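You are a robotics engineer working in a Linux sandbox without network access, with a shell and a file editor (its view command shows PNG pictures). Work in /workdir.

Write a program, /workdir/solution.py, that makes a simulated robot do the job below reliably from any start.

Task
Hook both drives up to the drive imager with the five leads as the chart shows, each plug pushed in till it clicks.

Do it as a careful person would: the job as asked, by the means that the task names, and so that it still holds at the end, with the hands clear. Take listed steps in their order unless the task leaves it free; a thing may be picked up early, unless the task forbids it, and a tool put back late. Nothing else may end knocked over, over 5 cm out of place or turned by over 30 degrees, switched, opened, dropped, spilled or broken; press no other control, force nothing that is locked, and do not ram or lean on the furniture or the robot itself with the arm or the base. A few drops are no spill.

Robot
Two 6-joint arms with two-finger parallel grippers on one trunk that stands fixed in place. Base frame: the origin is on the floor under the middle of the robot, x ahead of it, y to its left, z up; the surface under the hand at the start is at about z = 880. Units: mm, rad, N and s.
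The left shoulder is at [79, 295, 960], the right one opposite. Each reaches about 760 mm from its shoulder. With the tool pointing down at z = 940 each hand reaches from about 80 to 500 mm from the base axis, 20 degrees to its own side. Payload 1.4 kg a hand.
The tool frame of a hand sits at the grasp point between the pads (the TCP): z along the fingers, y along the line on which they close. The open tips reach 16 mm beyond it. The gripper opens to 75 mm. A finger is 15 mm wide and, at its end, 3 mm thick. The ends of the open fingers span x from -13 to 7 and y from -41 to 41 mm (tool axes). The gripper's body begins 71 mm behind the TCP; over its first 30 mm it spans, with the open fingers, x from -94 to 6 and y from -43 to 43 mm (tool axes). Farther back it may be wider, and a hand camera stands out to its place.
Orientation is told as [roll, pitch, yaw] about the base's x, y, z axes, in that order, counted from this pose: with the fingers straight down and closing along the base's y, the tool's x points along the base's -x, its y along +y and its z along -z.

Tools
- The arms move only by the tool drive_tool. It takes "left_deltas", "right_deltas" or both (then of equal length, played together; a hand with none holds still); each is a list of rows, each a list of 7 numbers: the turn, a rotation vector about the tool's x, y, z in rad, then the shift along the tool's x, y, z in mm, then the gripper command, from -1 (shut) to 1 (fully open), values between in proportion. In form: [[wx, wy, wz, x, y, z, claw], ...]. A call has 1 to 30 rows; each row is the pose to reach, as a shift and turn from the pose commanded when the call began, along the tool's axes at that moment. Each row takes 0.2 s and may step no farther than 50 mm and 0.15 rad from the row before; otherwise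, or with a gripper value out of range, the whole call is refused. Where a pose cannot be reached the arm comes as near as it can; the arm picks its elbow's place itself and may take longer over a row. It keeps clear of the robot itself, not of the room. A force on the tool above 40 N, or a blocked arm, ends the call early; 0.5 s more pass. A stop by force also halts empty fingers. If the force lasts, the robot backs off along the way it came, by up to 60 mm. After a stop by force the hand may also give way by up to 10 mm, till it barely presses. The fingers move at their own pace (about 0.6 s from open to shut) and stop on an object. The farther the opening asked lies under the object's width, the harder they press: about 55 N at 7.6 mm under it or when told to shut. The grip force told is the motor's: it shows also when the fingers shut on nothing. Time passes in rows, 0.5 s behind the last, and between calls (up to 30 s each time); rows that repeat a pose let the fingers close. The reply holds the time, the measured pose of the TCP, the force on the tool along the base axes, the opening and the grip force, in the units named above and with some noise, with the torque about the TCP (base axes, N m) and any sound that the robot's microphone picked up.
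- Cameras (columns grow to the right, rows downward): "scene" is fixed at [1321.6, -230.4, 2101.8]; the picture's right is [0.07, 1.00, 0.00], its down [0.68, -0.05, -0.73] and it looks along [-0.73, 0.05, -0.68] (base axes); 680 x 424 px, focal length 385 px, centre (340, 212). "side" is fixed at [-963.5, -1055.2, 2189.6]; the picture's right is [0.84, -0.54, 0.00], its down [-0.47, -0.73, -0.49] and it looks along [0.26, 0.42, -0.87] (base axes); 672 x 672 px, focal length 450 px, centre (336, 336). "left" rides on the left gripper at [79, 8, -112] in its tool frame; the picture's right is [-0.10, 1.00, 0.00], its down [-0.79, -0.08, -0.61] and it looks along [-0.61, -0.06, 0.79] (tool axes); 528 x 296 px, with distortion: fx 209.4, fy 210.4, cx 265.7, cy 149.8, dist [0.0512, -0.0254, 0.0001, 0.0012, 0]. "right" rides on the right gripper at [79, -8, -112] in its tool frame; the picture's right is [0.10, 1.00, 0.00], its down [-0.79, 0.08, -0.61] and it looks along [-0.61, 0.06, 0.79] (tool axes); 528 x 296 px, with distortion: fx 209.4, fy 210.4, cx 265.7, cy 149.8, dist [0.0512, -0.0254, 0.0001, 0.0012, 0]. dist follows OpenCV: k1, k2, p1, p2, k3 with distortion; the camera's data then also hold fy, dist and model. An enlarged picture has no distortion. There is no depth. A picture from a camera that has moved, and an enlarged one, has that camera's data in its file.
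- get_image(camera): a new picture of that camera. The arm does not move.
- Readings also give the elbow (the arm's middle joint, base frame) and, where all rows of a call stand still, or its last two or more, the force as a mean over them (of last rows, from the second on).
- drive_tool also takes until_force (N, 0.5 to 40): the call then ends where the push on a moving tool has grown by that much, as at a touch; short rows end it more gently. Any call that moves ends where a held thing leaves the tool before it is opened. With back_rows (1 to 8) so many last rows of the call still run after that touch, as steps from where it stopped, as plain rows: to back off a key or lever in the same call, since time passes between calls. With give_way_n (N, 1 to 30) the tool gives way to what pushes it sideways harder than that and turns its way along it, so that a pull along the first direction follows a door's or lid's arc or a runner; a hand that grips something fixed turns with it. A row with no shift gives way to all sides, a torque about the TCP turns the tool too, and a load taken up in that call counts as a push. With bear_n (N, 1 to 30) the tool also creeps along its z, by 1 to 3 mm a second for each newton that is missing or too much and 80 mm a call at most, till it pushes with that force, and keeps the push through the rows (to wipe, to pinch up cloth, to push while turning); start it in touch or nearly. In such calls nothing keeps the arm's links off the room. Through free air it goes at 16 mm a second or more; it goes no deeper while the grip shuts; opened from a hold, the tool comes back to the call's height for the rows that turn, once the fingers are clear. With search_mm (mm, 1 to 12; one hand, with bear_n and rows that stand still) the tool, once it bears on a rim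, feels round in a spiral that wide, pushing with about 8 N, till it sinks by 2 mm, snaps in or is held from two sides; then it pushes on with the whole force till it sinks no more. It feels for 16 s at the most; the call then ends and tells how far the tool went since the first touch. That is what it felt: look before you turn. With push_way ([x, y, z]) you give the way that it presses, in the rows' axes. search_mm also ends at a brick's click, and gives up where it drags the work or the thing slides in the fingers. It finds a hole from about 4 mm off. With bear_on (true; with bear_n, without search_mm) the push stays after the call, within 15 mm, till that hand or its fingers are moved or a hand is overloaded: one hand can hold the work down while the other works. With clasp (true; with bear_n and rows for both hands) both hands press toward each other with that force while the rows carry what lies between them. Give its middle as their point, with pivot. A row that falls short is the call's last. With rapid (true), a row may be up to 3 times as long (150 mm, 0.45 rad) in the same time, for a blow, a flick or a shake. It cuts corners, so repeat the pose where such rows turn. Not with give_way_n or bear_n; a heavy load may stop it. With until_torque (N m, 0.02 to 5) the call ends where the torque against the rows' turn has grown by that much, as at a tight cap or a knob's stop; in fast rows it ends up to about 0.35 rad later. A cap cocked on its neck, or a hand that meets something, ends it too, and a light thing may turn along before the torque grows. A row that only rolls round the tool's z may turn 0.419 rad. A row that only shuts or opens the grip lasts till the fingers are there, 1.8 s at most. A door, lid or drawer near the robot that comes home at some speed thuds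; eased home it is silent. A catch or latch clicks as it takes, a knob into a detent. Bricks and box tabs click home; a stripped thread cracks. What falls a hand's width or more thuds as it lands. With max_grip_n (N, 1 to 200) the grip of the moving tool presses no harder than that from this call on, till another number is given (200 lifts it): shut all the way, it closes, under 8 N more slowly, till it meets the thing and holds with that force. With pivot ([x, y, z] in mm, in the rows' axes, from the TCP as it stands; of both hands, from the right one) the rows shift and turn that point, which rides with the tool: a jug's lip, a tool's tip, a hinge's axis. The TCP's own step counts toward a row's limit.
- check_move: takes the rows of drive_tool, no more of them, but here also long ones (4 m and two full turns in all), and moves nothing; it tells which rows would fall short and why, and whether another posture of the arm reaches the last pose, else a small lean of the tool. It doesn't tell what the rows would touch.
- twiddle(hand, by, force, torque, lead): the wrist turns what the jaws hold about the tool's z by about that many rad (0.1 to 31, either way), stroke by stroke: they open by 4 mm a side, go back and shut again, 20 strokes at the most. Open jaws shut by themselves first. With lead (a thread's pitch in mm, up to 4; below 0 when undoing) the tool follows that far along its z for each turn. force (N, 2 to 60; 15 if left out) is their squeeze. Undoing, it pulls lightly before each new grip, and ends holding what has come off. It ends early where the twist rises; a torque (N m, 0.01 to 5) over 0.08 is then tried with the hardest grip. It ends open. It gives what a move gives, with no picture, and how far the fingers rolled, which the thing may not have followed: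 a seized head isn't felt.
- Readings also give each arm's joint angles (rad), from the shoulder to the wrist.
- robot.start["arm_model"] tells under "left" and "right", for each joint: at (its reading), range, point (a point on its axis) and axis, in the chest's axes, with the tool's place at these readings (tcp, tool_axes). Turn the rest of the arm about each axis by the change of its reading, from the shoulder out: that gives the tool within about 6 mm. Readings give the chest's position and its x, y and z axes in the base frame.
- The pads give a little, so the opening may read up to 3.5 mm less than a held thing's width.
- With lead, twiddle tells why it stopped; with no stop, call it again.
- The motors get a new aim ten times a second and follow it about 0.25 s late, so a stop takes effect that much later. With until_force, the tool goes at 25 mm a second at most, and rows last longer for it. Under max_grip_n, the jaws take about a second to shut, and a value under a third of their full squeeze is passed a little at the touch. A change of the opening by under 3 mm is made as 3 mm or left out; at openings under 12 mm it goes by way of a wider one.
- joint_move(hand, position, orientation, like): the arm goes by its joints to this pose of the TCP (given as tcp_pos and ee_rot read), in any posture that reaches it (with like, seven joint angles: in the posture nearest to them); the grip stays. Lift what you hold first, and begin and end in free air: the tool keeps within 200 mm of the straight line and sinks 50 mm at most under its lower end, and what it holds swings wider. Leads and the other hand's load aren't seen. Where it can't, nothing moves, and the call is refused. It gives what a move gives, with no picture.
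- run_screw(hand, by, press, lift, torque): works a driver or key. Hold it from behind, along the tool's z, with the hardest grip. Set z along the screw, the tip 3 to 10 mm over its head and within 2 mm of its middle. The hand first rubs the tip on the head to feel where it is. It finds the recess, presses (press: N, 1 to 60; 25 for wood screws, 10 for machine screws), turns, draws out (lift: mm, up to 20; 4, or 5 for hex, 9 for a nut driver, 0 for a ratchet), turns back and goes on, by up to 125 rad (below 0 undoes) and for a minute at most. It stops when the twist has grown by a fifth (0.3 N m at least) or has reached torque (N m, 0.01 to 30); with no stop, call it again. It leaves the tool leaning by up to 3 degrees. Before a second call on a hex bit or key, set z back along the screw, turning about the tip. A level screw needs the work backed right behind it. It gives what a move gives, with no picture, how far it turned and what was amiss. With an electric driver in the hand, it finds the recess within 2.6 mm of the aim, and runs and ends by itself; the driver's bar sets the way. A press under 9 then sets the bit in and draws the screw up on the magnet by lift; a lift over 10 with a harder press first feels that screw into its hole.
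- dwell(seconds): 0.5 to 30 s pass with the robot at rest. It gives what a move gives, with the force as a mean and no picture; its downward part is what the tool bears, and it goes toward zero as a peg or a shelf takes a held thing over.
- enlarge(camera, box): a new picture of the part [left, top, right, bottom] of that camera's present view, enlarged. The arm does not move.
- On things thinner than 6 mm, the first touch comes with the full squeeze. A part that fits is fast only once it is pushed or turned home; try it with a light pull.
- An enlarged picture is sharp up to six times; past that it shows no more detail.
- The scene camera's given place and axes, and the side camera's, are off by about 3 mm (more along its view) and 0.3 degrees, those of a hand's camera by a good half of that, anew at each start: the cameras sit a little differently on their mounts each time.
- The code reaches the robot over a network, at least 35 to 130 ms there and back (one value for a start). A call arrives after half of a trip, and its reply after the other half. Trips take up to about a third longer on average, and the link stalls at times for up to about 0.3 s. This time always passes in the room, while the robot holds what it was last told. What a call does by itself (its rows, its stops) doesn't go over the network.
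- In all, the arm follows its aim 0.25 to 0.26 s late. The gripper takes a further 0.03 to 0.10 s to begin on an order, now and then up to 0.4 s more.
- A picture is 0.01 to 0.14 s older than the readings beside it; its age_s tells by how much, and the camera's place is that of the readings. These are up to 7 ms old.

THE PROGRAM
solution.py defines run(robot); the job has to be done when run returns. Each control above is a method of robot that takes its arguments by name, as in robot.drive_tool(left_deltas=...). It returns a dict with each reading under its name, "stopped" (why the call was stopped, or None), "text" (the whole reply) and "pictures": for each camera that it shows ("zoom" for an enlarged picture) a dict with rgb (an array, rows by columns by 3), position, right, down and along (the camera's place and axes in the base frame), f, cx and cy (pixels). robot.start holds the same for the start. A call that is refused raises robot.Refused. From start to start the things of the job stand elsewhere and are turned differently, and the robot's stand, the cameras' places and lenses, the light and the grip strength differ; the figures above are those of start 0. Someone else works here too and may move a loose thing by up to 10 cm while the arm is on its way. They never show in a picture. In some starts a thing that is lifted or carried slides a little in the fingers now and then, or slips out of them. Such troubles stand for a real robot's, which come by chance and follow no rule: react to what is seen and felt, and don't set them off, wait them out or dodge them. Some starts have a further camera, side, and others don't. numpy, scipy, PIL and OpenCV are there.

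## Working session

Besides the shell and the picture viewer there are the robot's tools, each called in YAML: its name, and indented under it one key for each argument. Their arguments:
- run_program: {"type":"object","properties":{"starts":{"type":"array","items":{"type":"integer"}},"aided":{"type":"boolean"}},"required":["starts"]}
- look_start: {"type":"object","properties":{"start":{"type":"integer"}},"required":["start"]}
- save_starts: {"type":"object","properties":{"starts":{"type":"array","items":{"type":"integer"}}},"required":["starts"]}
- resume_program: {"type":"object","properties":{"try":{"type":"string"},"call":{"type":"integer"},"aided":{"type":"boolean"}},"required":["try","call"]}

Start 0 reads:
clock: 0.0
left_tcp_pos: [323.5, 227.5, 977.3]
left_ee_rot: [0.002, -0.004, 0.0]
left_wrist_force: [0.9, 0.3, -0.2]
left_ft_torque: [-0.01, -0.04, 0.02]
left_width: 75.0
left_finger_force: 0.1
left_joint angles: [0.232, 0.164, 0.0, 1.658, 1.316, 1.574, 0.232]
left_elbow: [121.1, 285.0, 1220.0]
right_tcp_pos: [288.7, -553.1, 1001.1]
right_ee_rot: [-0.004, -0.002, -0.002]
right_wrist_force: [-1.2, -0.2, 0.0]
right_ft_torque: [0.02, -0.03, -0.03]
right_width: 75.0
right_finger_force: 0.2
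right_joint angles: [-0.747, 0.396, 0.0, 1.264, 1.477, 1.573, -0.745]
right_elbow: [149.0, -383.1, 1204.0]
chest position: [-0.1, -0.1, 960.1]
chest axes: [[1.0, -0.0002, 0.0], [0.0002, 1.0, 0.0], [0.0, 0.0, 1.0]]
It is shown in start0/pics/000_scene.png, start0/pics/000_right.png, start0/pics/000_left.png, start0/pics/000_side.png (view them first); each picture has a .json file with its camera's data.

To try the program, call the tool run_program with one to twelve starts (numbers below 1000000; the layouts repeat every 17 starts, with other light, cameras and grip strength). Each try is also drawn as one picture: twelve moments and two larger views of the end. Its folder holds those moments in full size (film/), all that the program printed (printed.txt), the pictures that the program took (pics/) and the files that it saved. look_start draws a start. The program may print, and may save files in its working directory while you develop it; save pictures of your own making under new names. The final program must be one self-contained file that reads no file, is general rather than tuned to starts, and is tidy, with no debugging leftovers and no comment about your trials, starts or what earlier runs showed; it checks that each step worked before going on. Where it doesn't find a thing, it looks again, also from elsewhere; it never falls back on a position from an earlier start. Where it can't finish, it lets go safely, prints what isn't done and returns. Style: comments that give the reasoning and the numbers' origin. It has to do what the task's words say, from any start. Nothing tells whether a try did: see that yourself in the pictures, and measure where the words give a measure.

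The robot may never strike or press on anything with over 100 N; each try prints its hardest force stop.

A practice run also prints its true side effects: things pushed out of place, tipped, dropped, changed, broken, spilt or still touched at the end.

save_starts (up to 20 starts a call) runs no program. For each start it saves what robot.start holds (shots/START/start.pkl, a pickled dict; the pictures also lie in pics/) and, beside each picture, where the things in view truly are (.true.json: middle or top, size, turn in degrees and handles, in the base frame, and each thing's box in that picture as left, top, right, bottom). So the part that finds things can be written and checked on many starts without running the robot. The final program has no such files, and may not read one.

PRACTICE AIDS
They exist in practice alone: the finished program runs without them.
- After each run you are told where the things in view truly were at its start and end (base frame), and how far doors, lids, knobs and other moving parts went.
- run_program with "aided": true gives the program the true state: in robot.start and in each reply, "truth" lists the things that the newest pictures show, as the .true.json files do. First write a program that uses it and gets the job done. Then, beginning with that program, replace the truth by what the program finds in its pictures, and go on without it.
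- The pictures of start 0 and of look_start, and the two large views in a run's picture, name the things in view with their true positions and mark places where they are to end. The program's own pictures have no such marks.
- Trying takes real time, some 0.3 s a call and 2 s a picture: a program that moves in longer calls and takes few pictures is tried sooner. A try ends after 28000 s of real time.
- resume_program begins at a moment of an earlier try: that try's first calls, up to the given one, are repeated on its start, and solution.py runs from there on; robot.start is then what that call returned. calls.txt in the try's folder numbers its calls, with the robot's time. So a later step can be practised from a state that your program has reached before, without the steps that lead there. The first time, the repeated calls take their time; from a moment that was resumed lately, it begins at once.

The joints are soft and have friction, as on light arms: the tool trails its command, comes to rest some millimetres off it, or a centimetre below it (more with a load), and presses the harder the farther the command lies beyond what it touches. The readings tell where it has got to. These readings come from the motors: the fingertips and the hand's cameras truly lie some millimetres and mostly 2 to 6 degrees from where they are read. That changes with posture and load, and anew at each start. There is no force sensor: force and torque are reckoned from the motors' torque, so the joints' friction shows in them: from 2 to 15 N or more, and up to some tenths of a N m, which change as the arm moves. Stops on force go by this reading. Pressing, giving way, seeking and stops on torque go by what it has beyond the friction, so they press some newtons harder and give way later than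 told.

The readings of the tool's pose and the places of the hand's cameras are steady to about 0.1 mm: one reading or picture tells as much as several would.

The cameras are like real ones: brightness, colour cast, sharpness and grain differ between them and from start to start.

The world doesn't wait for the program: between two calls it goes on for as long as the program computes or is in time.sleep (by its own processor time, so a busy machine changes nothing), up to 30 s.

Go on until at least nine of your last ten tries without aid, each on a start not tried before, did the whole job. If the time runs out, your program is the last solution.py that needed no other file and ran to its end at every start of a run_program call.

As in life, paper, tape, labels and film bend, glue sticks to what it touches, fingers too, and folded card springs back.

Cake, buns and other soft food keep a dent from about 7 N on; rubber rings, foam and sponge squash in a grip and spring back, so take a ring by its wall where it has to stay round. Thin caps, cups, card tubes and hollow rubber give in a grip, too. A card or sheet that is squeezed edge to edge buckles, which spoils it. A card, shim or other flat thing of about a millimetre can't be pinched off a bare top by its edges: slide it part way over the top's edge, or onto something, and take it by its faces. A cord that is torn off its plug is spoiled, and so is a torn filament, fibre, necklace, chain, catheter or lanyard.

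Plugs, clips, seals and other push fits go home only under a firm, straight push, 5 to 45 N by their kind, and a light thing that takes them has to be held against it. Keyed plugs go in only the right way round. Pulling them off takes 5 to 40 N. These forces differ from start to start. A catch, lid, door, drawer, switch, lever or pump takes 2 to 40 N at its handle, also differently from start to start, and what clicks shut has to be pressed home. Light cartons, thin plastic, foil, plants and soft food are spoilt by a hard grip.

```bash
cd /workdir; ls -laR . | head -50; cat start0/pics/*.json; nproc; free -g; python3 -V; pip list 2>/dev/null
```

```text
.:
total 16
drwxr-xr-x  4 agent agent 4096 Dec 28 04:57 .
drwxr-xr-x 22 root  root  4096 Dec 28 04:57 ..
drwxr-xr-x  2 agent agent 4096 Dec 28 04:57 pics
drwxr-xr-x  3 agent agent 4096 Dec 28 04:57 start0

./pics:
total 8
drwxr-xr-x 2 agent agent 4096 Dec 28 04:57 .
drwxr-xr-x 4 agent agent 4096 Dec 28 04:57 ..

./start0:
total 12
drwxr-xr-x 3 agent agent 4096 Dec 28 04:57 .
drwxr-xr-x 4 agent agent 4096 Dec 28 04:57 ..
drwxr-xr-x 2 agent agent 4096 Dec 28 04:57 pics

./start0/pics:
total 1600
drwxr-xr-x 2 agent agent   4096 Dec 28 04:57 .
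drwxr-xr-x 3 agent agent   4096 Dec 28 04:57 ..
-rw-r--r-- 1 agent agent    274 Jan  1  1970 000_left.json
-rw-r--r-- 1 agent agent 248446 Jan  1  1970 000_left.png
-rw-r--r-- 1 agent agent    275 Jan  1  1970 000_right.json
-rw-r--r-- 1 agent agent 177515 Jan  1  1970 000_right.png
-rw-r--r-- 1 agent agent    196 Jan  1  1970 000_scene.json
-rw-r--r-- 1 agent agent 489889 Jan  1  1970 000_scene.png
-rw-r--r-- 1 agent agent    198 Jan  1  1970 000_side.json
-rw-r--r-- 1 agent agent 690498 Jan  1  1970 000_side.png
{"position": [244.6, 235.5, 1088.5], "right": [0.0967, 0.9953, 0.0018], "down": [0.785, -0.0773, 0.6147], "along": [0.6119, -0.0581, -0.7887], "f": 209.4, "cx": 265.7, "cy": 149.8, "fy": 210.4, "dist": [0.0512, -0.0254, 0.0001, 0.0012, 0], "model": "radial", "age_s": 0.109}{"position": [210.1, -560.3, 1113.2], "right": [-0.0956, 0.9954, -0.0056], "down": [0.7862, 0.079, 0.6129], "along": [0.6105, 0.0541, -0.7901], "f": 209.4, "cx": 265.7, "cy": 149.8, "fy": 210.4, "dist": [0.0512, -0.0254, 0.0001, 0.0012, 0], "model": "radial", "age_s": 0.092}{"position": [1321.6, -230.4, 2101.8], "right": [0.0741, 0.9972, 0.0], "down": [0.6798, -0.0505, -0.7317], "along": [-0.7297, 0.0542, -0.6817], "f": 384.7, "cx": 340.0, "cy": 212.0, "age_s": 0.11}{"position": [-963.5, -1055.2, 2189.6], "right": [0.8443, -0.5359, 0.0], "down": [-0.4659, -0.734, -0.4941], "along": [0.2648, 0.4172, -0.8694], "f": 449.6, "cx": 336.0, "cy": 336.0, "age_s": 0.103}2
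               total        used        free      shared  buff/cache   available
Mem:               3           0           3           0           0           3
Swap:              0           0           0
Python 3.13.15
```

View /workdir/start0/pics/000_scene.png

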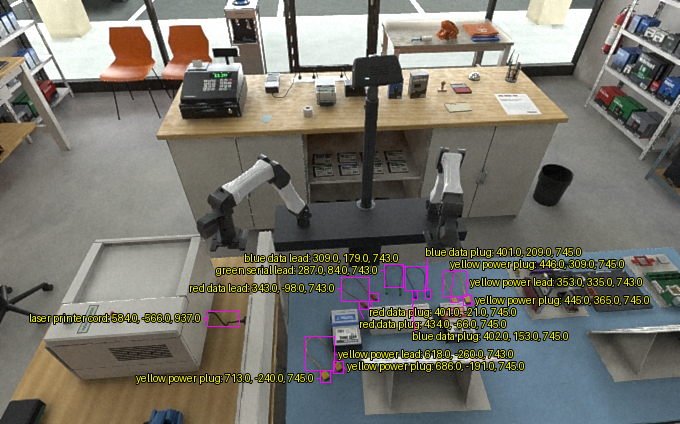

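View /workdir/start0/pics/000_right.png

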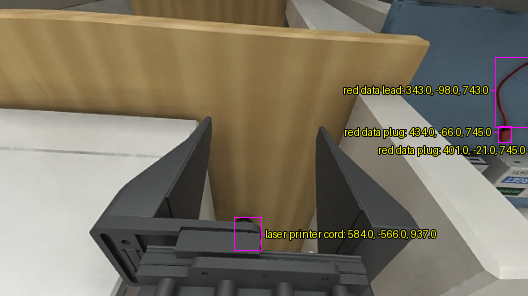

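View /workdir/start0/pics/000_left.png

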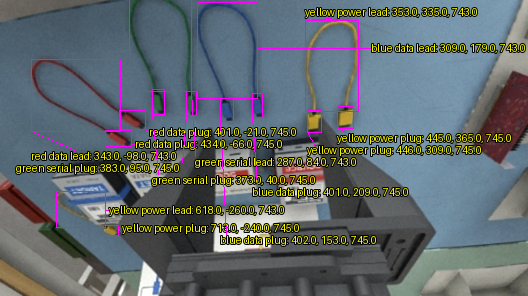

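View /workdir/start0/pics/000_side.png

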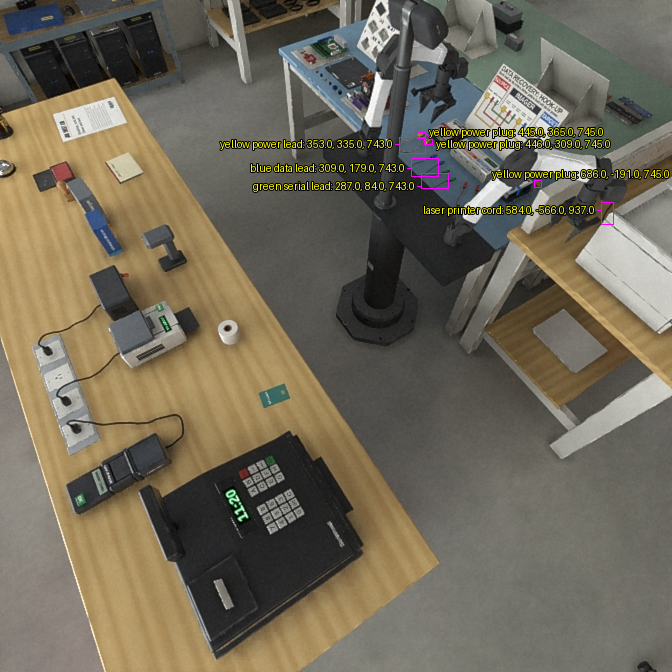

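save_starts:
  starts: [0,1,2,3,4,5,6,7,8,9,10,11,12,13,14,15,16]

```text
shots/0: start.pkl, pics/000_scene.true.json, pics/000_right.true.json, pics/000_left.true.json, pics/000_side.true.json
shots/1: start.pkl, pics/000_scene.true.json, pics/000_right.true.json, pics/000_left.true.json, pics/000_side.true.json
shots/2: start.pkl, pics/000_scene.true.json, pics/000_right.true.json, pics/000_left.true.json, pics/000_side.true.json
shots/3: start.pkl, pics/000_scene.true.json, pics/000_right.true.json, pics/000_left.true.json, pics/000_side.true.json
shots/4: start.pkl, pics/000_scene.true.json, pics/000_right.true.json, pics/000_left.true.json, pics/000_side.true.json
shots/5: start.pkl, pics/000_scene.true.json, pics/000_right.true.json, pics/000_left.true.json, pics/000_side.true.json
shots/6: start.pkl, pics/000_scene.true.json, pics/000_right.true.json, pics/000_left.true.json, pics/000_side.true.json
shots/7: start.pkl, pics/000_scene.true.json, pics/000_right.true.json, pics/000_left.true.json, pics/000_side.true.json
shots/8: start.pkl, pics/000_scene.true.json, pics/000_right.true.json, pics/000_left.true.json, pics/000_side.true.json
shots/9: start.pkl, pics/000_scene.true.json, pics/000_right.true.json, pics/000_left.true.json, pics/000_side.true.json
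shots/10: start.pkl, pics/000_scene.true.json, pics/000_right.true.json, pics/000_left.true.json, pics/000_side.true.json
shots/11: start.pkl, pics/000_scene.true.json, pics/000_right.true.json, pics/000_left.true.json, pics/000_side.true.json
shots/12: start.pkl, pics/000_scene.true.json, pics/000_right.true.json, pics/000_left.true.json, pics/000_side.true.json
shots/13: start.pkl, pics/000_scene.true.json, pics/000_right.true.json, pics/000_left.true.json, pics/000_side.true.json
shots/14: start.pkl, pics/000_scene.true.json, pics/000_right.true.json, pics/000_left.true.json, pics/000_side.true.json
shots/15: start.pkl, pics/000_scene.true.json, pics/000_right.true.json, pics/000_left.true.json, pics/000_side.true.json
shots/16: start.pkl, pics/000_scene.true.json, pics/000_right.true.json, pics/000_left.true.json, pics/000_side.true.json
```

```bash
cd /workdir; ls -R shots/0; for f in shots/0/pics/*.true.json; do echo $f; cat $f; echo; done; python3 -c "
import pickle
d=pickle.load(open('shots/0/start.pkl','rb'))
for k,v in d.items():
    if k=='pictures':
        for c,p in v.items(): print(c,{a:(b if a!='rgb' else b.shape) for a,b in p.items()})
    else: print(k,v)
"; python3 -c "
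import numpy, scipy, cv2, PIL; print(numpy.__version__, scipy.__version__, cv2.__version__, PIL.__version__)
import importlib
for m in ['matplotlib','sklearn','torch','skimage','numba','mujoco']:
    print(m, importlib.util.find_spec(m) is not None)
"; which gcc g++ cc
```

```text
shots/0:
pics
start.pkl

shots/0/pics:
000_left.json
000_left.png
000_left.true.json
000_right.json
000_right.png
000_right.true.json
000_scene.json
000_scene.png
000_scene.true.json
000_side.json
000_side.png
000_side.true.json
shots/0/pics/000_left.true.json
{"time_s": 0.0, "things": [{"name": "red data lead", "centre": [343.0, -98.0, 743.0], "corners": [[418.0, -78.0, 745.0], [384.0, -33.0, 745.0], [288.0, -106.0, 742.0], [330.0, -149.0, 742.0]], "top_z": 745.0, "box": [31, 59, 120, 131]}, {"name": "red data plug", "centre": [401.0, -21.0, 745.0], "size": [15.0, 11.0, 44.0], "yaw": -54.0, "tilt": 90, "foot_top_z": [740.0, 751.0], "box": [119, 110, 145, 129]}, {"name": "red data plug", "centre": [434.0, -66.0, 745.0], "size": [15.0, 11.0, 44.0], "yaw": -54.0, "tilt": 90, "foot_top_z": [740.0, 751.0], "box": [105, 130, 131, 146]}, {"name": "yellow power lead", "centre": [353.0, 335.0, 743.0], "corners": [[426.0, 309.0, 745.0], [425.0, 365.0, 745.0], [300.0, 358.0, 742.0], [304.0, 312.0, 742.0]], "top_z": 745.0, "box": [305, 20, 358, 111]}, {"name": "yellow power plug", "centre": [445.0, 365.0, 745.0], "size": [24.0, 11.0, 44.0], "yaw": -89.0, "tilt": 90, "foot_top_z": [740.0, 751.0], "box": [337, 106, 353, 128]}, {"name": "yellow power plug", "centre": [446.0, 309.0, 745.0], "size": [24.0, 11.0, 44.0], "yaw": -89.0, "tilt": 90, "foot_top_z": [740.0, 751.0], "box": [307, 110, 321, 132]}, {"name": "green serial lead", "centre": [287.0, 84.0, 743.0], "corners": [[363.0, 99.0, 745.0], [252.0, 125.0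, 742.0], [235.0, 71.0, 742.0], [353.0, 43.0, 745.0]], "top_z": 745.0, "box": [129, -6, 191, 91]}, {"name": "green serial plug", "centre": [383.0, 95.0, 745.0], "size": [12.0, 11.0, 44.0], "yaw": -100.0, "tilt": 90, "foot_top_z": [740.0, 751.0], "box": [186, 91, 196, 115]}, {"name": "green serial plug", "centre": [373.0, 40.0, 745.0], "size": [12.0, 11.0, 44.0], "yaw": -100.0, "tilt": 90, "foot_top_z": [740.0, 751.0], "box": [152, 89, 164, 114]}, {"name": "yellow power lead", "centre": [618.0, -260.0, 743.0], "corners": [[695.0, -250.0, 745.0], [668.0, -201.0, 745.0], [561.0, -264.0, 742.0], [586.0, -303.0, 742.0]], "top_z": 745.0, "box": [56, 191, 105, 227]}, {"name": "yellow power plug", "centre": [686.0, -191.0, 745.0], "size": [24.0, 11.0, 44.0], "yaw": -61.0, "tilt": 90, "foot_top_z": [740.0, 751.0]}, {"name": "yellow power plug", "centre": [713.0, -240.0, 745.0], "size": [24.0, 11.0, 44.0], "yaw": -61.0, "tilt": 90, "foot_top_z": [740.0, 751.0], "box": [103, 225, 118, 235]}, {"name": "blue data lead", "centre": [309.0, 179.0, 743.0], "corners": [[382.0, 153.0, 745.0], [381.0, 209.0, 745.0], [263.0, 204.0, 742.0], [260.0, 150.0, 742.0]], "top_z": 745.0, "box": [197, 2, 257, 98]}, {"name": "blue data plug", "centre": [401.0, 209.0, 745.0], "size": [15.0, 11.0, 44.0], "yaw": -89.0, "tilt": 90, "foot_top_z": [740.0, 751.0], "box": [252, 93, 262, 117]}, {"name": "blue data plug", "centre": [402.0, 153.0, 745.0], "size": [15.0, 11.0, 44.0], "yaw": -89.0, "tilt": 90, "foot_top_z": [740.0, 751.0], "box": [220, 98, 233, 121]}, {"name": "laser printer cord", "centre": [584.0, -566.0, 937.0], "corners": [[633.0, -516.0, 1002.0], [630.0, -503.0, 1000.0], [538.0, -625.0, 922.0], [540.0, -639.0, 920.0]], "top_z": 1002.0}]}
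shots/0/pics/000_right.true.json
{"time_s": 0.0, "things": [{"name": "red data lead", "centre": [343.0, -98.0, 743.0], "corners": [[418.0, -78.0, 745.0], [384.0, -33.0, 745.0], [288.0, -106.0, 742.0], [330.0, -149.0, 742.0]], "top_z": 745.0, "box": [495, 57, 541, 127]}, {"name": "red data plug", "centre": [401.0, -21.0, 745.0], "size": [15.0, 11.0, 44.0], "yaw": -54.0, "tilt": 90, "foot_top_z": [740.0, 751.0], "box": [531, 114, 541, 131]}, {"name": "red data plug", "centre": [434.0, -66.0, 745.0], "size": [15.0, 11.0, 44.0], "yaw": -54.0, "tilt": 90, "foot_top_z": [740.0, 751.0], "box": [498, 126, 511, 142]}, {"name": "yellow power lead", "centre": [353.0, 335.0, 743.0], "corners": [[426.0, 309.0, 745.0], [425.0, 365.0, 745.0], [300.0, 358.0, 742.0], [304.0, 312.0, 742.0]], "top_z": 745.0}, {"name": "yellow power plug", "centre": [445.0, 365.0, 745.0], "size": [24.0, 11.0, 44.0], "yaw": -89.0, "tilt": 90, "foot_top_z": [740.0, 751.0]}, {"name": "yellow power plug", "centre": [446.0, 309.0, 745.0], "size": [24.0, 11.0, 44.0], "yaw": -89.0, "tilt": 90, "foot_top_z": [740.0, 751.0]}, {"name": "green serial lead", "centre": [287.0, 84.0, 743.0], "corners": [[363.0, 99.0, 745.0], [252.0, 125.0, 742.0], [235.0, 71.0, 742.0], [353.0, 43.0, 745.0]], "top_z": 745.0}, {"name": "green serial plug", "centre": [383.0, 95.0, 745.0], "size": [12.0, 11.0, 44.0], "yaw": -100.0, "tilt": 90, "foot_top_z": [740.0, 751.0]}, {"name": "green serial plug", "centre": [373.0, 40.0, 745.0], "size": [12.0, 11.0, 44.0], "yaw": -100.0, "tilt": 90, "foot_top_z": [740.0, 751.0]}, {"name": "yellow power lead", "centre": [618.0, -260.0, 743.0], "corners": [[695.0, -250.0, 745.0], [668.0, -201.0, 745.0], [561.0, -264.0, 742.0], [586.0, -303.0, 742.0]], "top_z": 745.0}, {"name": "yellow power plug", "centre":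 [686.0, -191.0, 745.0], "size": [24.0, 11.0, 44.0], "yaw": -61.0, "tilt": 90, "foot_top_z": [740.0, 751.0]}, {"name": "yellow power plug", "centre": [713.0, -240.0, 745.0], "size": [24.0, 11.0, 44.0], "yaw": -61.0, "tilt": 90, "foot_top_z": [740.0, 751.0]}, {"name": "blue data lead", "centre": [309.0, 179.0, 743.0], "corners": [[382.0, 153.0, 745.0], [381.0, 209.0, 745.0], [263.0, 204.0, 742.0], [260.0, 150.0, 742.0]], "top_z": 745.0}, {"name": "blue data plug", "centre": [401.0, 209.0, 745.0], "size": [15.0, 11.0, 44.0], "yaw": -89.0, "tilt": 90, "foot_top_z": [740.0, 751.0]}, {"name": "blue data plug", "centre": [402.0, 153.0, 745.0], "size": [15.0, 11.0, 44.0], "yaw": -89.0, "tilt": 90, "foot_top_z": [740.0, 751.0]}, {"name": "laser printer cord", "centre": [584.0, -566.0, 937.0], "corners": [[633.0, -516.0, 1002.0], [630.0, -503.0, 1000.0], [538.0, -625.0, 922.0], [540.0, -639.0, 920.0]], "top_z": 1002.0, "box": [234, 217, 261, 250]}]}
shots/0/pics/000_scene.true.json
{"time_s": 0.0, "things": [{"name": "red data lead", "centre": [343.0, -98.0, 743.0], "corners": [[418.0, -78.0, 745.0], [384.0, -33.0, 745.0], [288.0, -106.0, 742.0], [330.0, -149.0, 742.0]], "top_z": 745.0, "box": [341, 277, 369, 301]}, {"name": "red data plug", "centre": [401.0, -21.0, 745.0], "size": [15.0, 11.0, 44.0], "yaw": -54.0, "tilt": 90, "foot_top_z": [740.0, 751.0], "box": [369, 293, 378, 301]}, {"name": "red data plug", "centre": [434.0, -66.0, 745.0], "size": [15.0, 11.0, 44.0], "yaw": -54.0, "tilt": 90, "foot_top_z": [740.0, 751.0], "box": [359, 301, 368, 309]}, {"name": "yellow power lead", "centre": [353.0, 335.0, 743.0], "corners": [[426.0, 309.0, 745.0], [425.0, 365.0, 745.0], [300.0, 358.0, 742.0], [304.0, 312.0, 742.0]], "top_z": 745.0, "box": [443, 271, 466, 296]}, {"name": "yellow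 power plug", "centre": [445.0, 365.0, 745.0], "size": [24.0, 11.0, 44.0], "yaw": -89.0, "tilt": 90, "foot_top_z": [740.0, 751.0], "box": [463, 295, 471, 305]}, {"name": "yellow power plug", "centre": [446.0, 309.0, 745.0], "size": [24.0, 11.0, 44.0], "yaw": -89.0, "tilt": 90, "foot_top_z": [740.0, 751.0], "box": [450, 296, 458, 302]}, {"name": "green serial lead", "centre": [287.0, 84.0, 743.0], "corners": [[363.0, 99.0, 745.0], [252.0, 125.0, 742.0], [235.0, 71.0, 742.0], [353.0, 43.0, 745.0]], "top_z": 745.0, "box": [384, 264, 403, 287]}, {"name": "green serial plug", "centre": [383.0, 95.0, 745.0], "size": [12.0, 11.0, 44.0], "yaw": -100.0, "tilt": 90, "foot_top_z": [740.0, 751.0]}, {"name": "green serial plug", "centre": [373.0, 40.0, 745.0], "size": [12.0, 11.0, 44.0], "yaw": -100.0, "tilt": 90, "foot_top_z": [740.0, 751.0]}, {"name": "yellow power lead", "centre": [618.0, -260.0, 743.0], "corners": [[695.0, -250.0, 745.0], [668.0, -201.0, 745.0], [561.0, -264.0, 742.0], [586.0, -303.0, 742.0]], "top_z": 745.0, "box": [305, 336, 334, 370]}, {"name": "yellow power plug", "centre": [686.0, -191.0, 745.0], "size": [24.0, 11.0, 44.0], "yaw": -61.0, "tilt": 90, "foot_top_z": [740.0, 751.0], "box": [333, 361, 343, 373]}, {"name": "yellow power plug", "centre": [713.0, -240.0, 745.0], "size": [24.0, 11.0, 44.0], "yaw": -61.0, "tilt": 90, "foot_top_z": [740.0, 751.0], "box": [320, 370, 330, 382]}, {"name": "blue data lead", "centre": [309.0, 179.0, 743.0], "corners": [[382.0, 153.0, 745.0], [381.0, 209.0, 745.0], [263.0, 204.0, 742.0], [260.0, 150.0, 742.0]], "top_z": 745.0, "box": [405, 266, 427, 290]}, {"name": "blue data plug", "centre": [401.0, 209.0, 745.0], "size": [15.0, 11.0, 44.0], "yaw": -89.0, "tilt": 90, "foot_top_z": [740.0, 751.0], "box": [425, 289, 430, 298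]}, {"name": "blue data plug", "centre": [402.0, 153.0, 745.0], "size": [15.0, 11.0, 44.0], "yaw": -89.0, "tilt": 90, "foot_top_z": [740.0, 751.0], "box": [412, 290, 417, 299]}, {"name": "laser printer cord", "centre": [584.0, -566.0, 937.0], "corners": [[633.0, -516.0, 1002.0], [630.0, -503.0, 1000.0], [538.0, -625.0, 922.0], [540.0, -639.0, 920.0]], "top_z": 1002.0, "box": [207, 311, 239, 326]}]}
shots/0/pics/000_side.true.json
{"time_s": 0.0, "things": [{"name": "red data lead", "centre": [343.0, -98.0, 743.0], "corners": [[418.0, -78.0, 745.0], [384.0, -33.0, 745.0], [288.0, -106.0, 742.0], [330.0, -149.0, 742.0]], "top_z": 745.0}, {"name": "red data plug", "centre": [401.0, -21.0, 745.0], "size": [15.0, 11.0, 44.0], "yaw": -54.0, "tilt": 90, "foot_top_z": [740.0, 751.0]}, {"name": "red data plug", "centre": [434.0, -66.0, 745.0], "size": [15.0, 11.0, 44.0], "yaw": -54.0, "tilt": 90, "foot_top_z": [740.0, 751.0]}, {"name": "yellow power lead", "centre": [353.0, 335.0, 743.0], "corners": [[426.0, 309.0, 745.0], [425.0, 365.0, 745.0], [300.0, 358.0, 742.0], [304.0, 312.0, 742.0]], "top_z": 745.0, "box": [399, 137, 425, 153]}, {"name": "yellow power plug", "centre": [445.0, 365.0, 745.0], "size": [24.0, 11.0, 44.0], "yaw": -89.0, "tilt": 90, "foot_top_z": [740.0, 751.0], "box": [417, 132, 425, 138]}, {"name": "yellow power plug", "centre": [446.0, 309.0, 745.0], "size": [24.0, 11.0, 44.0], "yaw": -89.0, "tilt": 90, "foot_top_z": [740.0, 751.0], "box": [424, 139, 432, 144]}, {"name": "green serial lead", "centre": [287.0, 84.0, 743.0], "corners": [[363.0, 99.0, 745.0], [252.0, 125.0, 742.0], [235.0, 71.0, 742.0], [353.0, 43.0, 745.0]], "top_z": 745.0, "box": [421, 173, 448, 188]}, {"name": "green serial plug", "centre": [383.0, 95.0, 745.0], "size": [12.0, 11.0, 44.0], "yaw":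 -100.0, "tilt": 90, "foot_top_z": [740.0, 751.0]}, {"name": "green serial plug", "centre": [373.0, 40.0, 745.0], "size": [12.0, 11.0, 44.0], "yaw": -100.0, "tilt": 90, "foot_top_z": [740.0, 751.0]}, {"name": "yellow power lead", "centre": [618.0, -260.0, 743.0], "corners": [[695.0, -250.0, 745.0], [668.0, -201.0, 745.0], [561.0, -264.0, 742.0], [586.0, -303.0, 742.0]], "top_z": 745.0}, {"name": "yellow power plug", "centre": [686.0, -191.0, 745.0], "size": [24.0, 11.0, 44.0], "yaw": -61.0, "tilt": 90, "foot_top_z": [740.0, 751.0], "box": [534, 180, 541, 187]}, {"name": "yellow power plug", "centre": [713.0, -240.0, 745.0], "size": [24.0, 11.0, 44.0], "yaw": -61.0, "tilt": 90, "foot_top_z": [740.0, 751.0]}, {"name": "blue data lead", "centre": [309.0, 179.0, 743.0], "corners": [[382.0, 153.0, 745.0], [381.0, 209.0, 745.0], [263.0, 204.0, 742.0], [260.0, 150.0, 742.0]], "top_z": 745.0, "box": [411, 158, 438, 176]}, {"name": "blue data plug", "centre": [401.0, 209.0, 745.0], "size": [15.0, 11.0, 44.0], "yaw": -89.0, "tilt": 90, "foot_top_z": [740.0, 751.0]}, {"name": "blue data plug", "centre": [402.0, 153.0, 745.0], "size": [15.0, 11.0, 44.0], "yaw": -89.0, "tilt": 90, "foot_top_z": [740.0, 751.0]}, {"name": "laser printer cord", "centre": [584.0, -566.0, 937.0], "corners": [[633.0, -516.0, 1002.0], [630.0, -503.0, 1000.0], [538.0, -625.0, 922.0], [540.0, -639.0, 920.0]], "top_z": 1002.0, "box": [601, 202, 613, 224]}]}
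stopped None
text clock: 0.0
left_tcp_pos: [323.5, 227.5, 977.3]
left_ee_rot: [0.002, -0.004, 0.0]
left_wrist_force: [0.9, 0.3, -0.2]
left_ft_torque: [-0.01, -0.04, 0.02]
left_width: 75.0
left_finger_force: 0.1
left_joint angles: [0.232, 0.164, 0.0, 1.658, 1.316, 1.574, 0.232]
left_elbow: [121.1, 285.0, 1220.0]
right_tcp_pos: [288.7, -553.1, 1001.1]
right_ee_rot: [-0.004, -0.002, -0.002]
right_wrist_force: [-1.2, -0.2, 0.0]
right_ft_torque: [0.02, -0.03, -0.03]
right_width: 75.0
right_finger_force: 0.2
right_joint angles: [-0.747, 0.396, 0.0, 1.264, 1.477, 1.573, -0.745]
right_elbow: [149.0, -383.1, 1204.0]
chest position: [-0.1, -0.1, 960.1]
chest axes: [[1.0, -0.0002, 0.0], [0.0002, 1.0, 0.0], [0.0, 0.0, 1.0]]
clock 0.0
left_tcp_pos [323.5, 227.5, 977.3]
left_ee_rot [0.002, -0.004, 0.0]
left_wrist_force [0.9, 0.3, -0.2]
left_ft_torque [-0.01, -0.04, 0.02]
left_width 75.0
left_finger_force 0.1
left_joint angles [0.232, 0.164, 0.0, 1.658, 1.316, 1.574, 0.232]
left_elbow [121.1, 285.0, 1220.0]
right_tcp_pos [288.7, -553.1, 1001.1]
right_ee_rot [-0.004, -0.002, -0.002]
right_wrist_force [-1.2, -0.2, 0.0]
right_ft_torque [0.02, -0.03, -0.03]
right_width 75.0
right_finger_force 0.2
right_joint angles [-0.747, 0.396, 0.0, 1.264, 1.477, 1.573, -0.745]
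right_elbow [149.0, -383.1, 1204.0]
chest position [-0.1, -0.1, 960.1]
chest axes [[1.0, -0.0002, 0.0], [0.0002, 1.0, 0.0], [0.0, 0.0, 1.0]]
scene {'position': array([1321.6, -230.4, 2101.8]), 'right': array([0.0741, 0.9972, 0.    ]), 'down': array([ 0.6798, -0.0505, -0.7317]), 'along': array([-0.7297,  0.0542, -0.6817]), 'f': 384.7, 'cx': 340.0, 'cy': 212.0, 'age_s': 0.11, 'rgb': (424, 680, 3)}
right {'position': array([ 210.1, -560.3, 1113.2]), 'right': array([-0.0956,  0.9954, -0.0056]), 'down': array([0.7862, 0.079 , 0.6129]), 'along': array([ 0.6105,  0.0541, -0.7901]), 'f': 209.4, 'cx': 265.7, 'cy': 149.8, 'fy': 210.4, 'dist': array([ 0.0512, -0.0254,  0.0001,  0.0012,  0.    ]), 'model': 'radial', 'age_s': 0.092, 'rgb': (296, 528, 3)}
left {'position': array([ 244.6,  235.5, 1088.5]), 'right': array([0.0967, 0.9953, 0.0018]), 'down': array([ 0.785 , -0.0773,  0.6147]), 'along': array([ 0.6119, -0.0581, -0.7887]), 'f': 209.4, 'cx': 265.7, 'cy': 149.8, 'fy': 210.4, 'dist': array([ 0.0512, -0.0254,  0.0001,  0.0012,  0.    ]), 'model': 'radial', 'age_s': 0.109, 'rgb': (296, 528, 3)}
side {'position': array([ -963.5, -1055.2,  2189.6]), 'right': array([ 0.8443, -0.5359,  0.    ]), 'down': array([-0.4659, -0.734 , -0.4941]), 'along': array([ 0.2648,  0.4172, -0.8694]), 'f': 449.6, 'cx': 336.0, 'cy': 336.0, 'age_s': 0.103, 'rgb': (672, 672, 3)}
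arm_model {'left': {'at': [0.23213, 0.16389, 0.0, 1.65824, 1.31668, 1.57411, 0.233], 'range': [[-2.58309, 3.01942], [-1.53589, 2.05949], [0.0, 0.0], [0.03491, 3.05433], [-1.53589, 1.53589], [0.03491, 3.10669], [-2.05949, 2.05949]], 'point': [[60.0, 300.0, -40.9], [79.5, 295.4, 0.0], [79.5, 295.4, 0.0], [121.4, 285.5, 260.5], [366.9, 227.4, 257.6], [405.5, 218.3, 183.8], [367.2, 227.5, 148.4]], 'axis': [[0.0, 0.0, -1.0], [0.2301, 0.9732, 0.0], [0.0, 0.0, 0.0], [0.2301, 0.9732, 0.0], [0.2301, 0.9732, 0.0], [0.9732, -0.2301, 0.0028], [-0.0034, -0.0025, 1.0]], 'slides': [False, False, False, False, False, False, False], 'tcp': [323.6, 227.8, 17.2], 'tool_axes': [[-1.0, -0.0008, -0.0034], [-0.0008, 1.0, 0.0025], [0.0034, 0.0025, -1.0]]}, 'right': {'at': [-0.74683, 0.39619, 0.0, 1.26414, 1.47707, 1.57289, -0.74508], 'range': [[-2.58309, 3.01942], [-1.53589, 2.05949], [0.0, 0.0], [0.03491, 3.05433], [-1.53589, 1.53589], [0.03491, 3.10669], [-2.05949, 2.05949]], 'point': [[60.0, -300.0, -40.9], [74.7, -313.6, 0.0], [74.7, -313.6, 0.0], [149.5, -382.8, 243.5], [332.5, -552.2, 281.4], [361.7, -579.3, 207.6], [332.7, -552.6, 172.1]], 'axis': [[0.0, 0.0, 1.0], [0.6793, 0.7338, 0.0], [0.0, 0.0, 0.0], [0.6793, 0.7338, 0.0], [0.6793, 0.7338, 0.0], [-0.7338, 0.6793, -0.0041], [0.0017, -0.0043, -1.0]], 'slides': [False, False, False, False, False, False, False], 'tcp': [289.0, -553.1, 41.0], 'tool_axes': [[-1.0, 0.0017, -0.0017], [0.0017, 1.0, -0.0043], [0.0017, -0.0043, -1.0]]}}
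2.3.5 1.16.1 4.12.0 12.3.0
matplotlib False
sklearn False
torch False
skimage False
numba False
mujoco Truewhich: no gcc in (/usr/local/sbin:/usr/local/bin:/usr/sbin:/usr/bin:/sbin:/bin)
which: no g++ in (/usr/local/sbin:/usr/local/bin:/usr/sbin:/usr/bin:/sbin:/bin)
which: no cc in (/usr/local/sbin:/usr/local/bin:/usr/sbin:/usr/bin:/sbin:/bin)
```

```bash
cd /workdir; mkdir -p v; cat > mont.py <<'E'
import sys, cv2, numpy as np
def mont(files, cols, out, scale=1.0, labels=None):
    ims=[cv2.imread(f) if isinstance(f,str) else f for f in files]
    h=max(i.shape[0] for i in ims); w=max(i.shape[1] for i in ims)
    rows=(len(ims)+cols-1)//cols
    M=np.zeros((rows*h,cols*w,3),np.uint8)
    for k,i in enumerate(ims):
        i=i.copy()
        lab=labels[k] if labels else (files[k][-24:] if isinstance(files[k],str) else str(k))
        cv2.putText(i,str(lab),(3,14),0,0.45,(0,255,255),1)
        M[k//cols*h:k//cols*h+i.shape[0],k%cols*w:k%cols*w+i.shape[1]]=i
    if scale!=1: M=cv2.resize(M,None,fx=scale,fy=scale,interpolation=cv2.INTER_AREA if scale<1 else cv2.INTER_CUBIC)
    cv2.imwrite(out,M)
if __name__=='__main__':
    mont(sys.argv[4:],int(sys.argv[2]),sys.argv[1],float(sys.argv[3]))
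E
python3 mont.py v/a.png 3 1 shots/{0..8}/pics/000_scene.png; python3 mont.py v/b.png 3 1 shots/{9..16}/pics/000_scene.png;  python3 mont.py v/c.png 3 1 shots/{0..16}/pics/000_left.png
python3 - <<'E'
import pickle,json,glob
for s in range(17):
    d=pickle.load(open(f'/workdir/shots/{s}/start.pkl','rb'))
    print(s,d['left_tcp_pos'],d['left_ee_rot'],d['right_tcp_pos'],d['right_ee_rot'],d['chest position'],list(d['pictures']), d['pictures']['scene']['position'],d['pictures']['scene']['f'])
    th={}
    for f in glob.glob(f'/workdir/shots/{s}/pics/*.true.json'):
        for t in json.load(open(f))['things']:
            th[(t['name'],tuple(t['centre']))]=t
    print('   ',' | '.join(f"{k[0].split()[0]} {k[1][0]:.0f},{k[1][1]:.0f},{k[1][2]:.0f} {t['yaw']:.0f}" for k,t in sorted(th.items()) if 'plug' in k[0]))
    print('   other:',[(k[0],k[1]) for k in th if 'plug' not in k[0] and 'lead' not in k[0]])
E
```

```text
0 [323.5, 227.5, 977.3] [0.002, -0.004, 0.0] [288.7, -553.1, 1001.1] [-0.004, -0.002, -0.002] [-0.1, -0.1, 960.1] ['scene', 'right', 'left', 'side'] [1321.6 -230.4 2101.8] 384.7
    blue 401,209,745 -89 | blue 402,153,745 -89 | green 373,40,745 -100 | green 383,95,745 -100 | red 401,-21,745 -54 | red 434,-66,745 -54 | yellow 445,365,745 -89 | yellow 446,309,745 -89 | yellow 686,-191,745 -61 | yellow 713,-240,745 -61
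   other: [('laser printer cord', (584.0, -566.0, 937.0))]
1 [286.7, 173.0, 1010.2] [0.004, -0.003, 0.0] [266.2, -57.7, 976.1] [-0.002, 0.0, 0.001] [0.1, 0.2, 960.1] ['scene', 'right', 'left', 'side'] [-184.8 1039.1 1820. ] 370.8
    blue 377,141,745 -92 | blue 379,197,745 -92 | green 379,98,745 -88 | green 380,42,745 -88 | red 359,-84,745 -110 | red 379,-31,745 -110 | yellow 415,325,745 -127 | yellow 449,370,745 -127 | yellow 555,-334,745 -91 | yellow 556,-278,745 -91
   other: []
2 [322.3, 95.2, 976.2] [-0.002, -0.007, 0.002] [332.0, -211.9, 977.0] [0.004, 0.006, 0.0] [-0.1, 0.1, 960.0] ['scene', 'right', 'left', 'side'] [ 161.8 1032.7 1455.8] 422.3
    blue 445,94,745 -81 | blue 454,39,745 -81 | green 460,-44,745 -75 | green 474,-99,745 -75 | plug-in 370,473,763 -90 | red 471,-271,745 -116 | red 495,-220,745 -116 | yellow 601,297,745 -74 | yellow 616,243,745 -74 | yellow 650,-493,745 -94 | yellow 654,-437,745 -94
   other: []
3 [343.9, 195.6, 976.8] [0.002, -0.001, 0.002] [282.8, -432.5, 1014.5] [-0.012, -0.005, -0.002] [-0.2, 0.0, 960.0] ['scene', 'right', 'left', 'side'] [-385.9 1442.2 1995. ] 479.8
    blue 447,178,745 -60 | blue 484,132,745 -57 | green 438,21,745 -105 | green 455,75,746 -106 | red 439,-102,745 -111 | red 460,-49,745 -111 | yellow 716,368,745 -110 | yellow 735,420,745 -110 | yellow 736,-283,745 -55 | yellow 768,-329,745 -55
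   other: []
4 [307.9, 126.5, 977.4] [-0.007, 0.002, -0.002] [309.0, -124.5, 976.7] [0.004, 0.002, 0.002] [0.0, 0.1, 959.9] ['scene', 'right', 'left', 'side'] [ 978.7 -268.9 1987.5] 308.4
    blue 366,115,745 -103 | blue 378,169,745 -103 | green 368,59,745 -64 | green 393,9,745 -64 | red 406,-105,745 -66 | red 428,-156,745 -66 | yellow 434,-215,745 -74 | yellow 449,-268,745 -74 | yellow 506,346,745 -112 | yellow 527,398,745 -112
   other: []
5 [272.9, 443.9, 1012.5] [0.014, 0.002, 0.0] [300.7, -143.1, 976.9] [0.005, 0.001, 0.002] [0.0, 0.1, 960.0] ['scene', 'right', 'left', 'side'] [-320.7  602.5 2294. ] 387.8
    blue 421,50,745 -101 | blue 432,105,745 -101 | green 392,18,746 -42 | green 404,-30,749 -15 | plug-in 320,523,763 -90 | red 375,-141,745 -115 | red 400,-95,745 -115 | yellow 475,380,745 -67 | yellow 497,329,745 -67 | yellow 674,-238,745 -70 | yellow 693,-291,745 -70
   other: []
6 [319.9, 99.1, 976.7] [0.005, 0.0, 0.001] [324.8, -223.8, 977.0] [0.007, -0.002, -0.002] [0.0, -0.2, 959.8] ['scene', 'right', 'left', 'side'] [ 916.1 -552.1 1980.8] 341.7
    blue 412,-12,745 -113 | blue 433,40,745 -113 | green 407,-126,745 -112 | green 428,-74,745 -112 | plug-in 320,473,763 -90 | red 403,-203,745 -65 | red 427,-254,745 -65 | yellow 483,327,745 -57 | yellow 508,-470,745 -103 | yellow 513,280,745 -57 | yellow 521,-416,745 -103
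   other: []
7 [308.1, 125.7, 977.2] [-0.003, 0.003, -0.003] [304.4, -138.1, 977.2] [0.0, -0.003, 0.002] [0.1, 0.0, 960.0] ['scene', 'right', 'left', 'side'] [1077.3 -562.8 1863.3] 343.7
    blue 414,94,745 -114 | blue 437,146,745 -114 | green 385,-9,745 -118 | green 411,41,745 -118 | red 411,-115,745 -116 | red 436,-64,745 -116 | yellow 539,399,745 -124 | yellow 570,445,745 -124 | yellow 685,-330,745 -99 | yellow 694,-275,745 -99
   other: []
8 [292.7, 161.7, 1016.9] [-0.002, -0.007, 0.0] [257.7, -577.1, 978.0] [-0.01, -0.012, -0.002] [-0.0, -0.1, 960.1] ['scene', 'right', 'left', 'side'] [-157.9 1664.4 2262.2] 582.5
    blue 384,103,745 -99 | blue 392,158,745 -99 | green 397,-6,745 -96 | green 403,49,745 -96 | red 371,-139,745 -100 | red 380,-84,745 -100 | yellow 465,442,745 -65 | yellow 489,391,745 -65 | yellow 565,-318,745 -63 | yellow 590,-367,745 -63
   other: [('laser printer cord', (584.0, -616.0, 937.0))]
9 [304.2, 136.0, 977.7] [-0.007, 0.0, -0.002] [253.7, -576.5, 976.4] [-0.002, 0.001, -0.005] [-0.1, 0.0, 959.9] ['scene', 'right', 'left', 'side'] [ 952.5 -389.7 2008.6] 317.8
    blue 405,85,745 -104 | blue 418,139,745 -104 | green 430,31,745 -84 | green 436,-24,745 -84 | red 350,-101,745 -95 | red 355,-46,745 -96 | yellow 470,421,745 -78 | yellow 482,367,745 -78 | yellow 501,-313,745 -89 | yellow 502,-369,745 -89
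   other: [('laser printer cord', (584.0, -616.0, 937.0))]
10 [310.6, 123.9, 977.3] [-0.009, -0.005, -0.002] [246.2, -472.5, 974.7] [0.003, 0.004, 0.0] [0.0, 0.1, 960.1] ['scene', 'right', 'left', 'side'] [ 734.6 -904.  2134.3] 358.9
    blue 459,94,745 -110 | blue 478,147,745 -110 | green 433,-14,745 -84 | green 438,-69,745 -84 | red 401,-122,745 -82 | red 409,-177,745 -82 | yellow 545,299,745 -98 | yellow 552,354,745 -98 | yellow 721,-345,745 -118 | yellow 747,-295,745 -118
   other: [('laser printer cord', (634.0, -666.0, 937.0))]
11 [341.7, 196.5, 976.7] [-0.003, 0.005, 0.0] [305.1, -131.7, 976.8] [-0.004, 0.009, 0.0] [-0.1, -0.0, 959.9] ['scene', 'right', 'left', 'side'] [ 851.2 -393.2 2133.5] 307.3
    blue 358,151,745 -58 | blue 387,104,746 -60 | green 385,-12,745 -123 | green 416,34,745 -124 | plug-in 320,573,763 -90 | red 426,-62,745 -73 | red 443,-116,745 -73 | yellow 525,402,745 -65 | yellow 548,351,745 -65 | yellow 569,-298,745 -73 | yellow 585,-351,745 -73
   other: []
12 [256.4, 471.8, 976.3] [0.014, -0.002, 0.002] [301.4, -142.0, 977.0] [0.005, 0.002, 0.0] [0.0, -0.1, 960.1] ['scene', 'right', 'left', 'side'] [1085.7 -621.9 1866.9] 370.5
    blue 395,170,745 -81 | blue 404,114,745 -81 | green 425,-12,745 -99 | green 434,43,745 -99 | plug-in 320,573,763 -90 | red 393,-54,745 -65 | red 417,-105,745 -65 | yellow 439,-241,745 -70 | yellow 458,-293,745 -70 | yellow 647,341,745 -119 | yellow 674,390,745 -119
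   other: []
13 [273.8, 443.9, 1006.6] [0.011, -0.002, 0.0] [304.3, -136.0, 1010.5] [0.003, 0.002, -0.002] [-0.0, 0.1, 960.0] ['scene', 'right', 'left', 'side'] [1173.5   67.2 1618.2] 311.7
    blue 430,4,745 -91 | blue 431,60,745 -90 | green 383,-88,745 -100 | green 393,-33,745 -99 | plug-in 320,523,763 -90 | red 406,-209,745 -93 | red 409,-153,745 -93 | yellow 496,-357,745 -79 | yellow 507,-412,745 -79 | yellow 691,187,745 -113 | yellow 713,238,745 -113
   other: []
14 [317.0, 103.4, 977.4] [-0.005, 0.0, -0.002] [295.6, -151.9, 1010.4] [-0.005, 0.014, 0.0] [0.0, -0.0, 960.0] ['scene', 'right', 'left', 'side'] [1156.2 -213.7 1777.8] 356.6
    blue 439,153,745 -88 | blue 441,97,745 -88 | green 438,-53,745 -92 | green 440,3,745 -92 | red 394,-120,745 -87 | red 396,-176,745 -87 | yellow 575,-443,745 -92 | yellow 577,-387,745 -92 | yellow 621,383,745 -81 | yellow 630,328,745 -81
   other: []
15 [298.7, 258.2, 1005.3] [0.002, 0.003, 0.002] [265.6, -64.0, 976.9] [0.0, -0.002, 0.002] [-0.1, 0.0, 960.2] ['scene', 'right', 'left', 'side'] [-296.1 1355.4 2220.1] 500.4
    blue 477,321,745 -79 | blue 487,266,745 -79 | green 440,151,745 -79 | green 451,96,745 -79 | red 378,58,745 -92 | red 384,114,746 -93 | yellow 527,-226,745 -83 | yellow 533,-281,745 -83 | yellow 707,426,745 -92 | yellow 708,482,745 -92
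   other: []
16 [289.9, 165.8, 1028.2] [-0.003, 0.002, 0.002] [262.5, -74.8, 977.1] [0.007, 0.0, 0.0] [-0.0, 0.1, 960.1] ['scene', 'right', 'left', 'side'] [-175.2 1335.6 2050.6] 501.8
    blue 327,122,745 -90 | blue 329,66,746 -91 | green 431,38,745 -95 | green 435,94,745 -95 | red 343,-50,745 -94 | red 346,6,745 -94 | yellow 436,416,745 -103 | yellow 449,471,745 -104 | yellow 457,-267,745 -59 | yellow 486,-314,745 -59
   other: []
```

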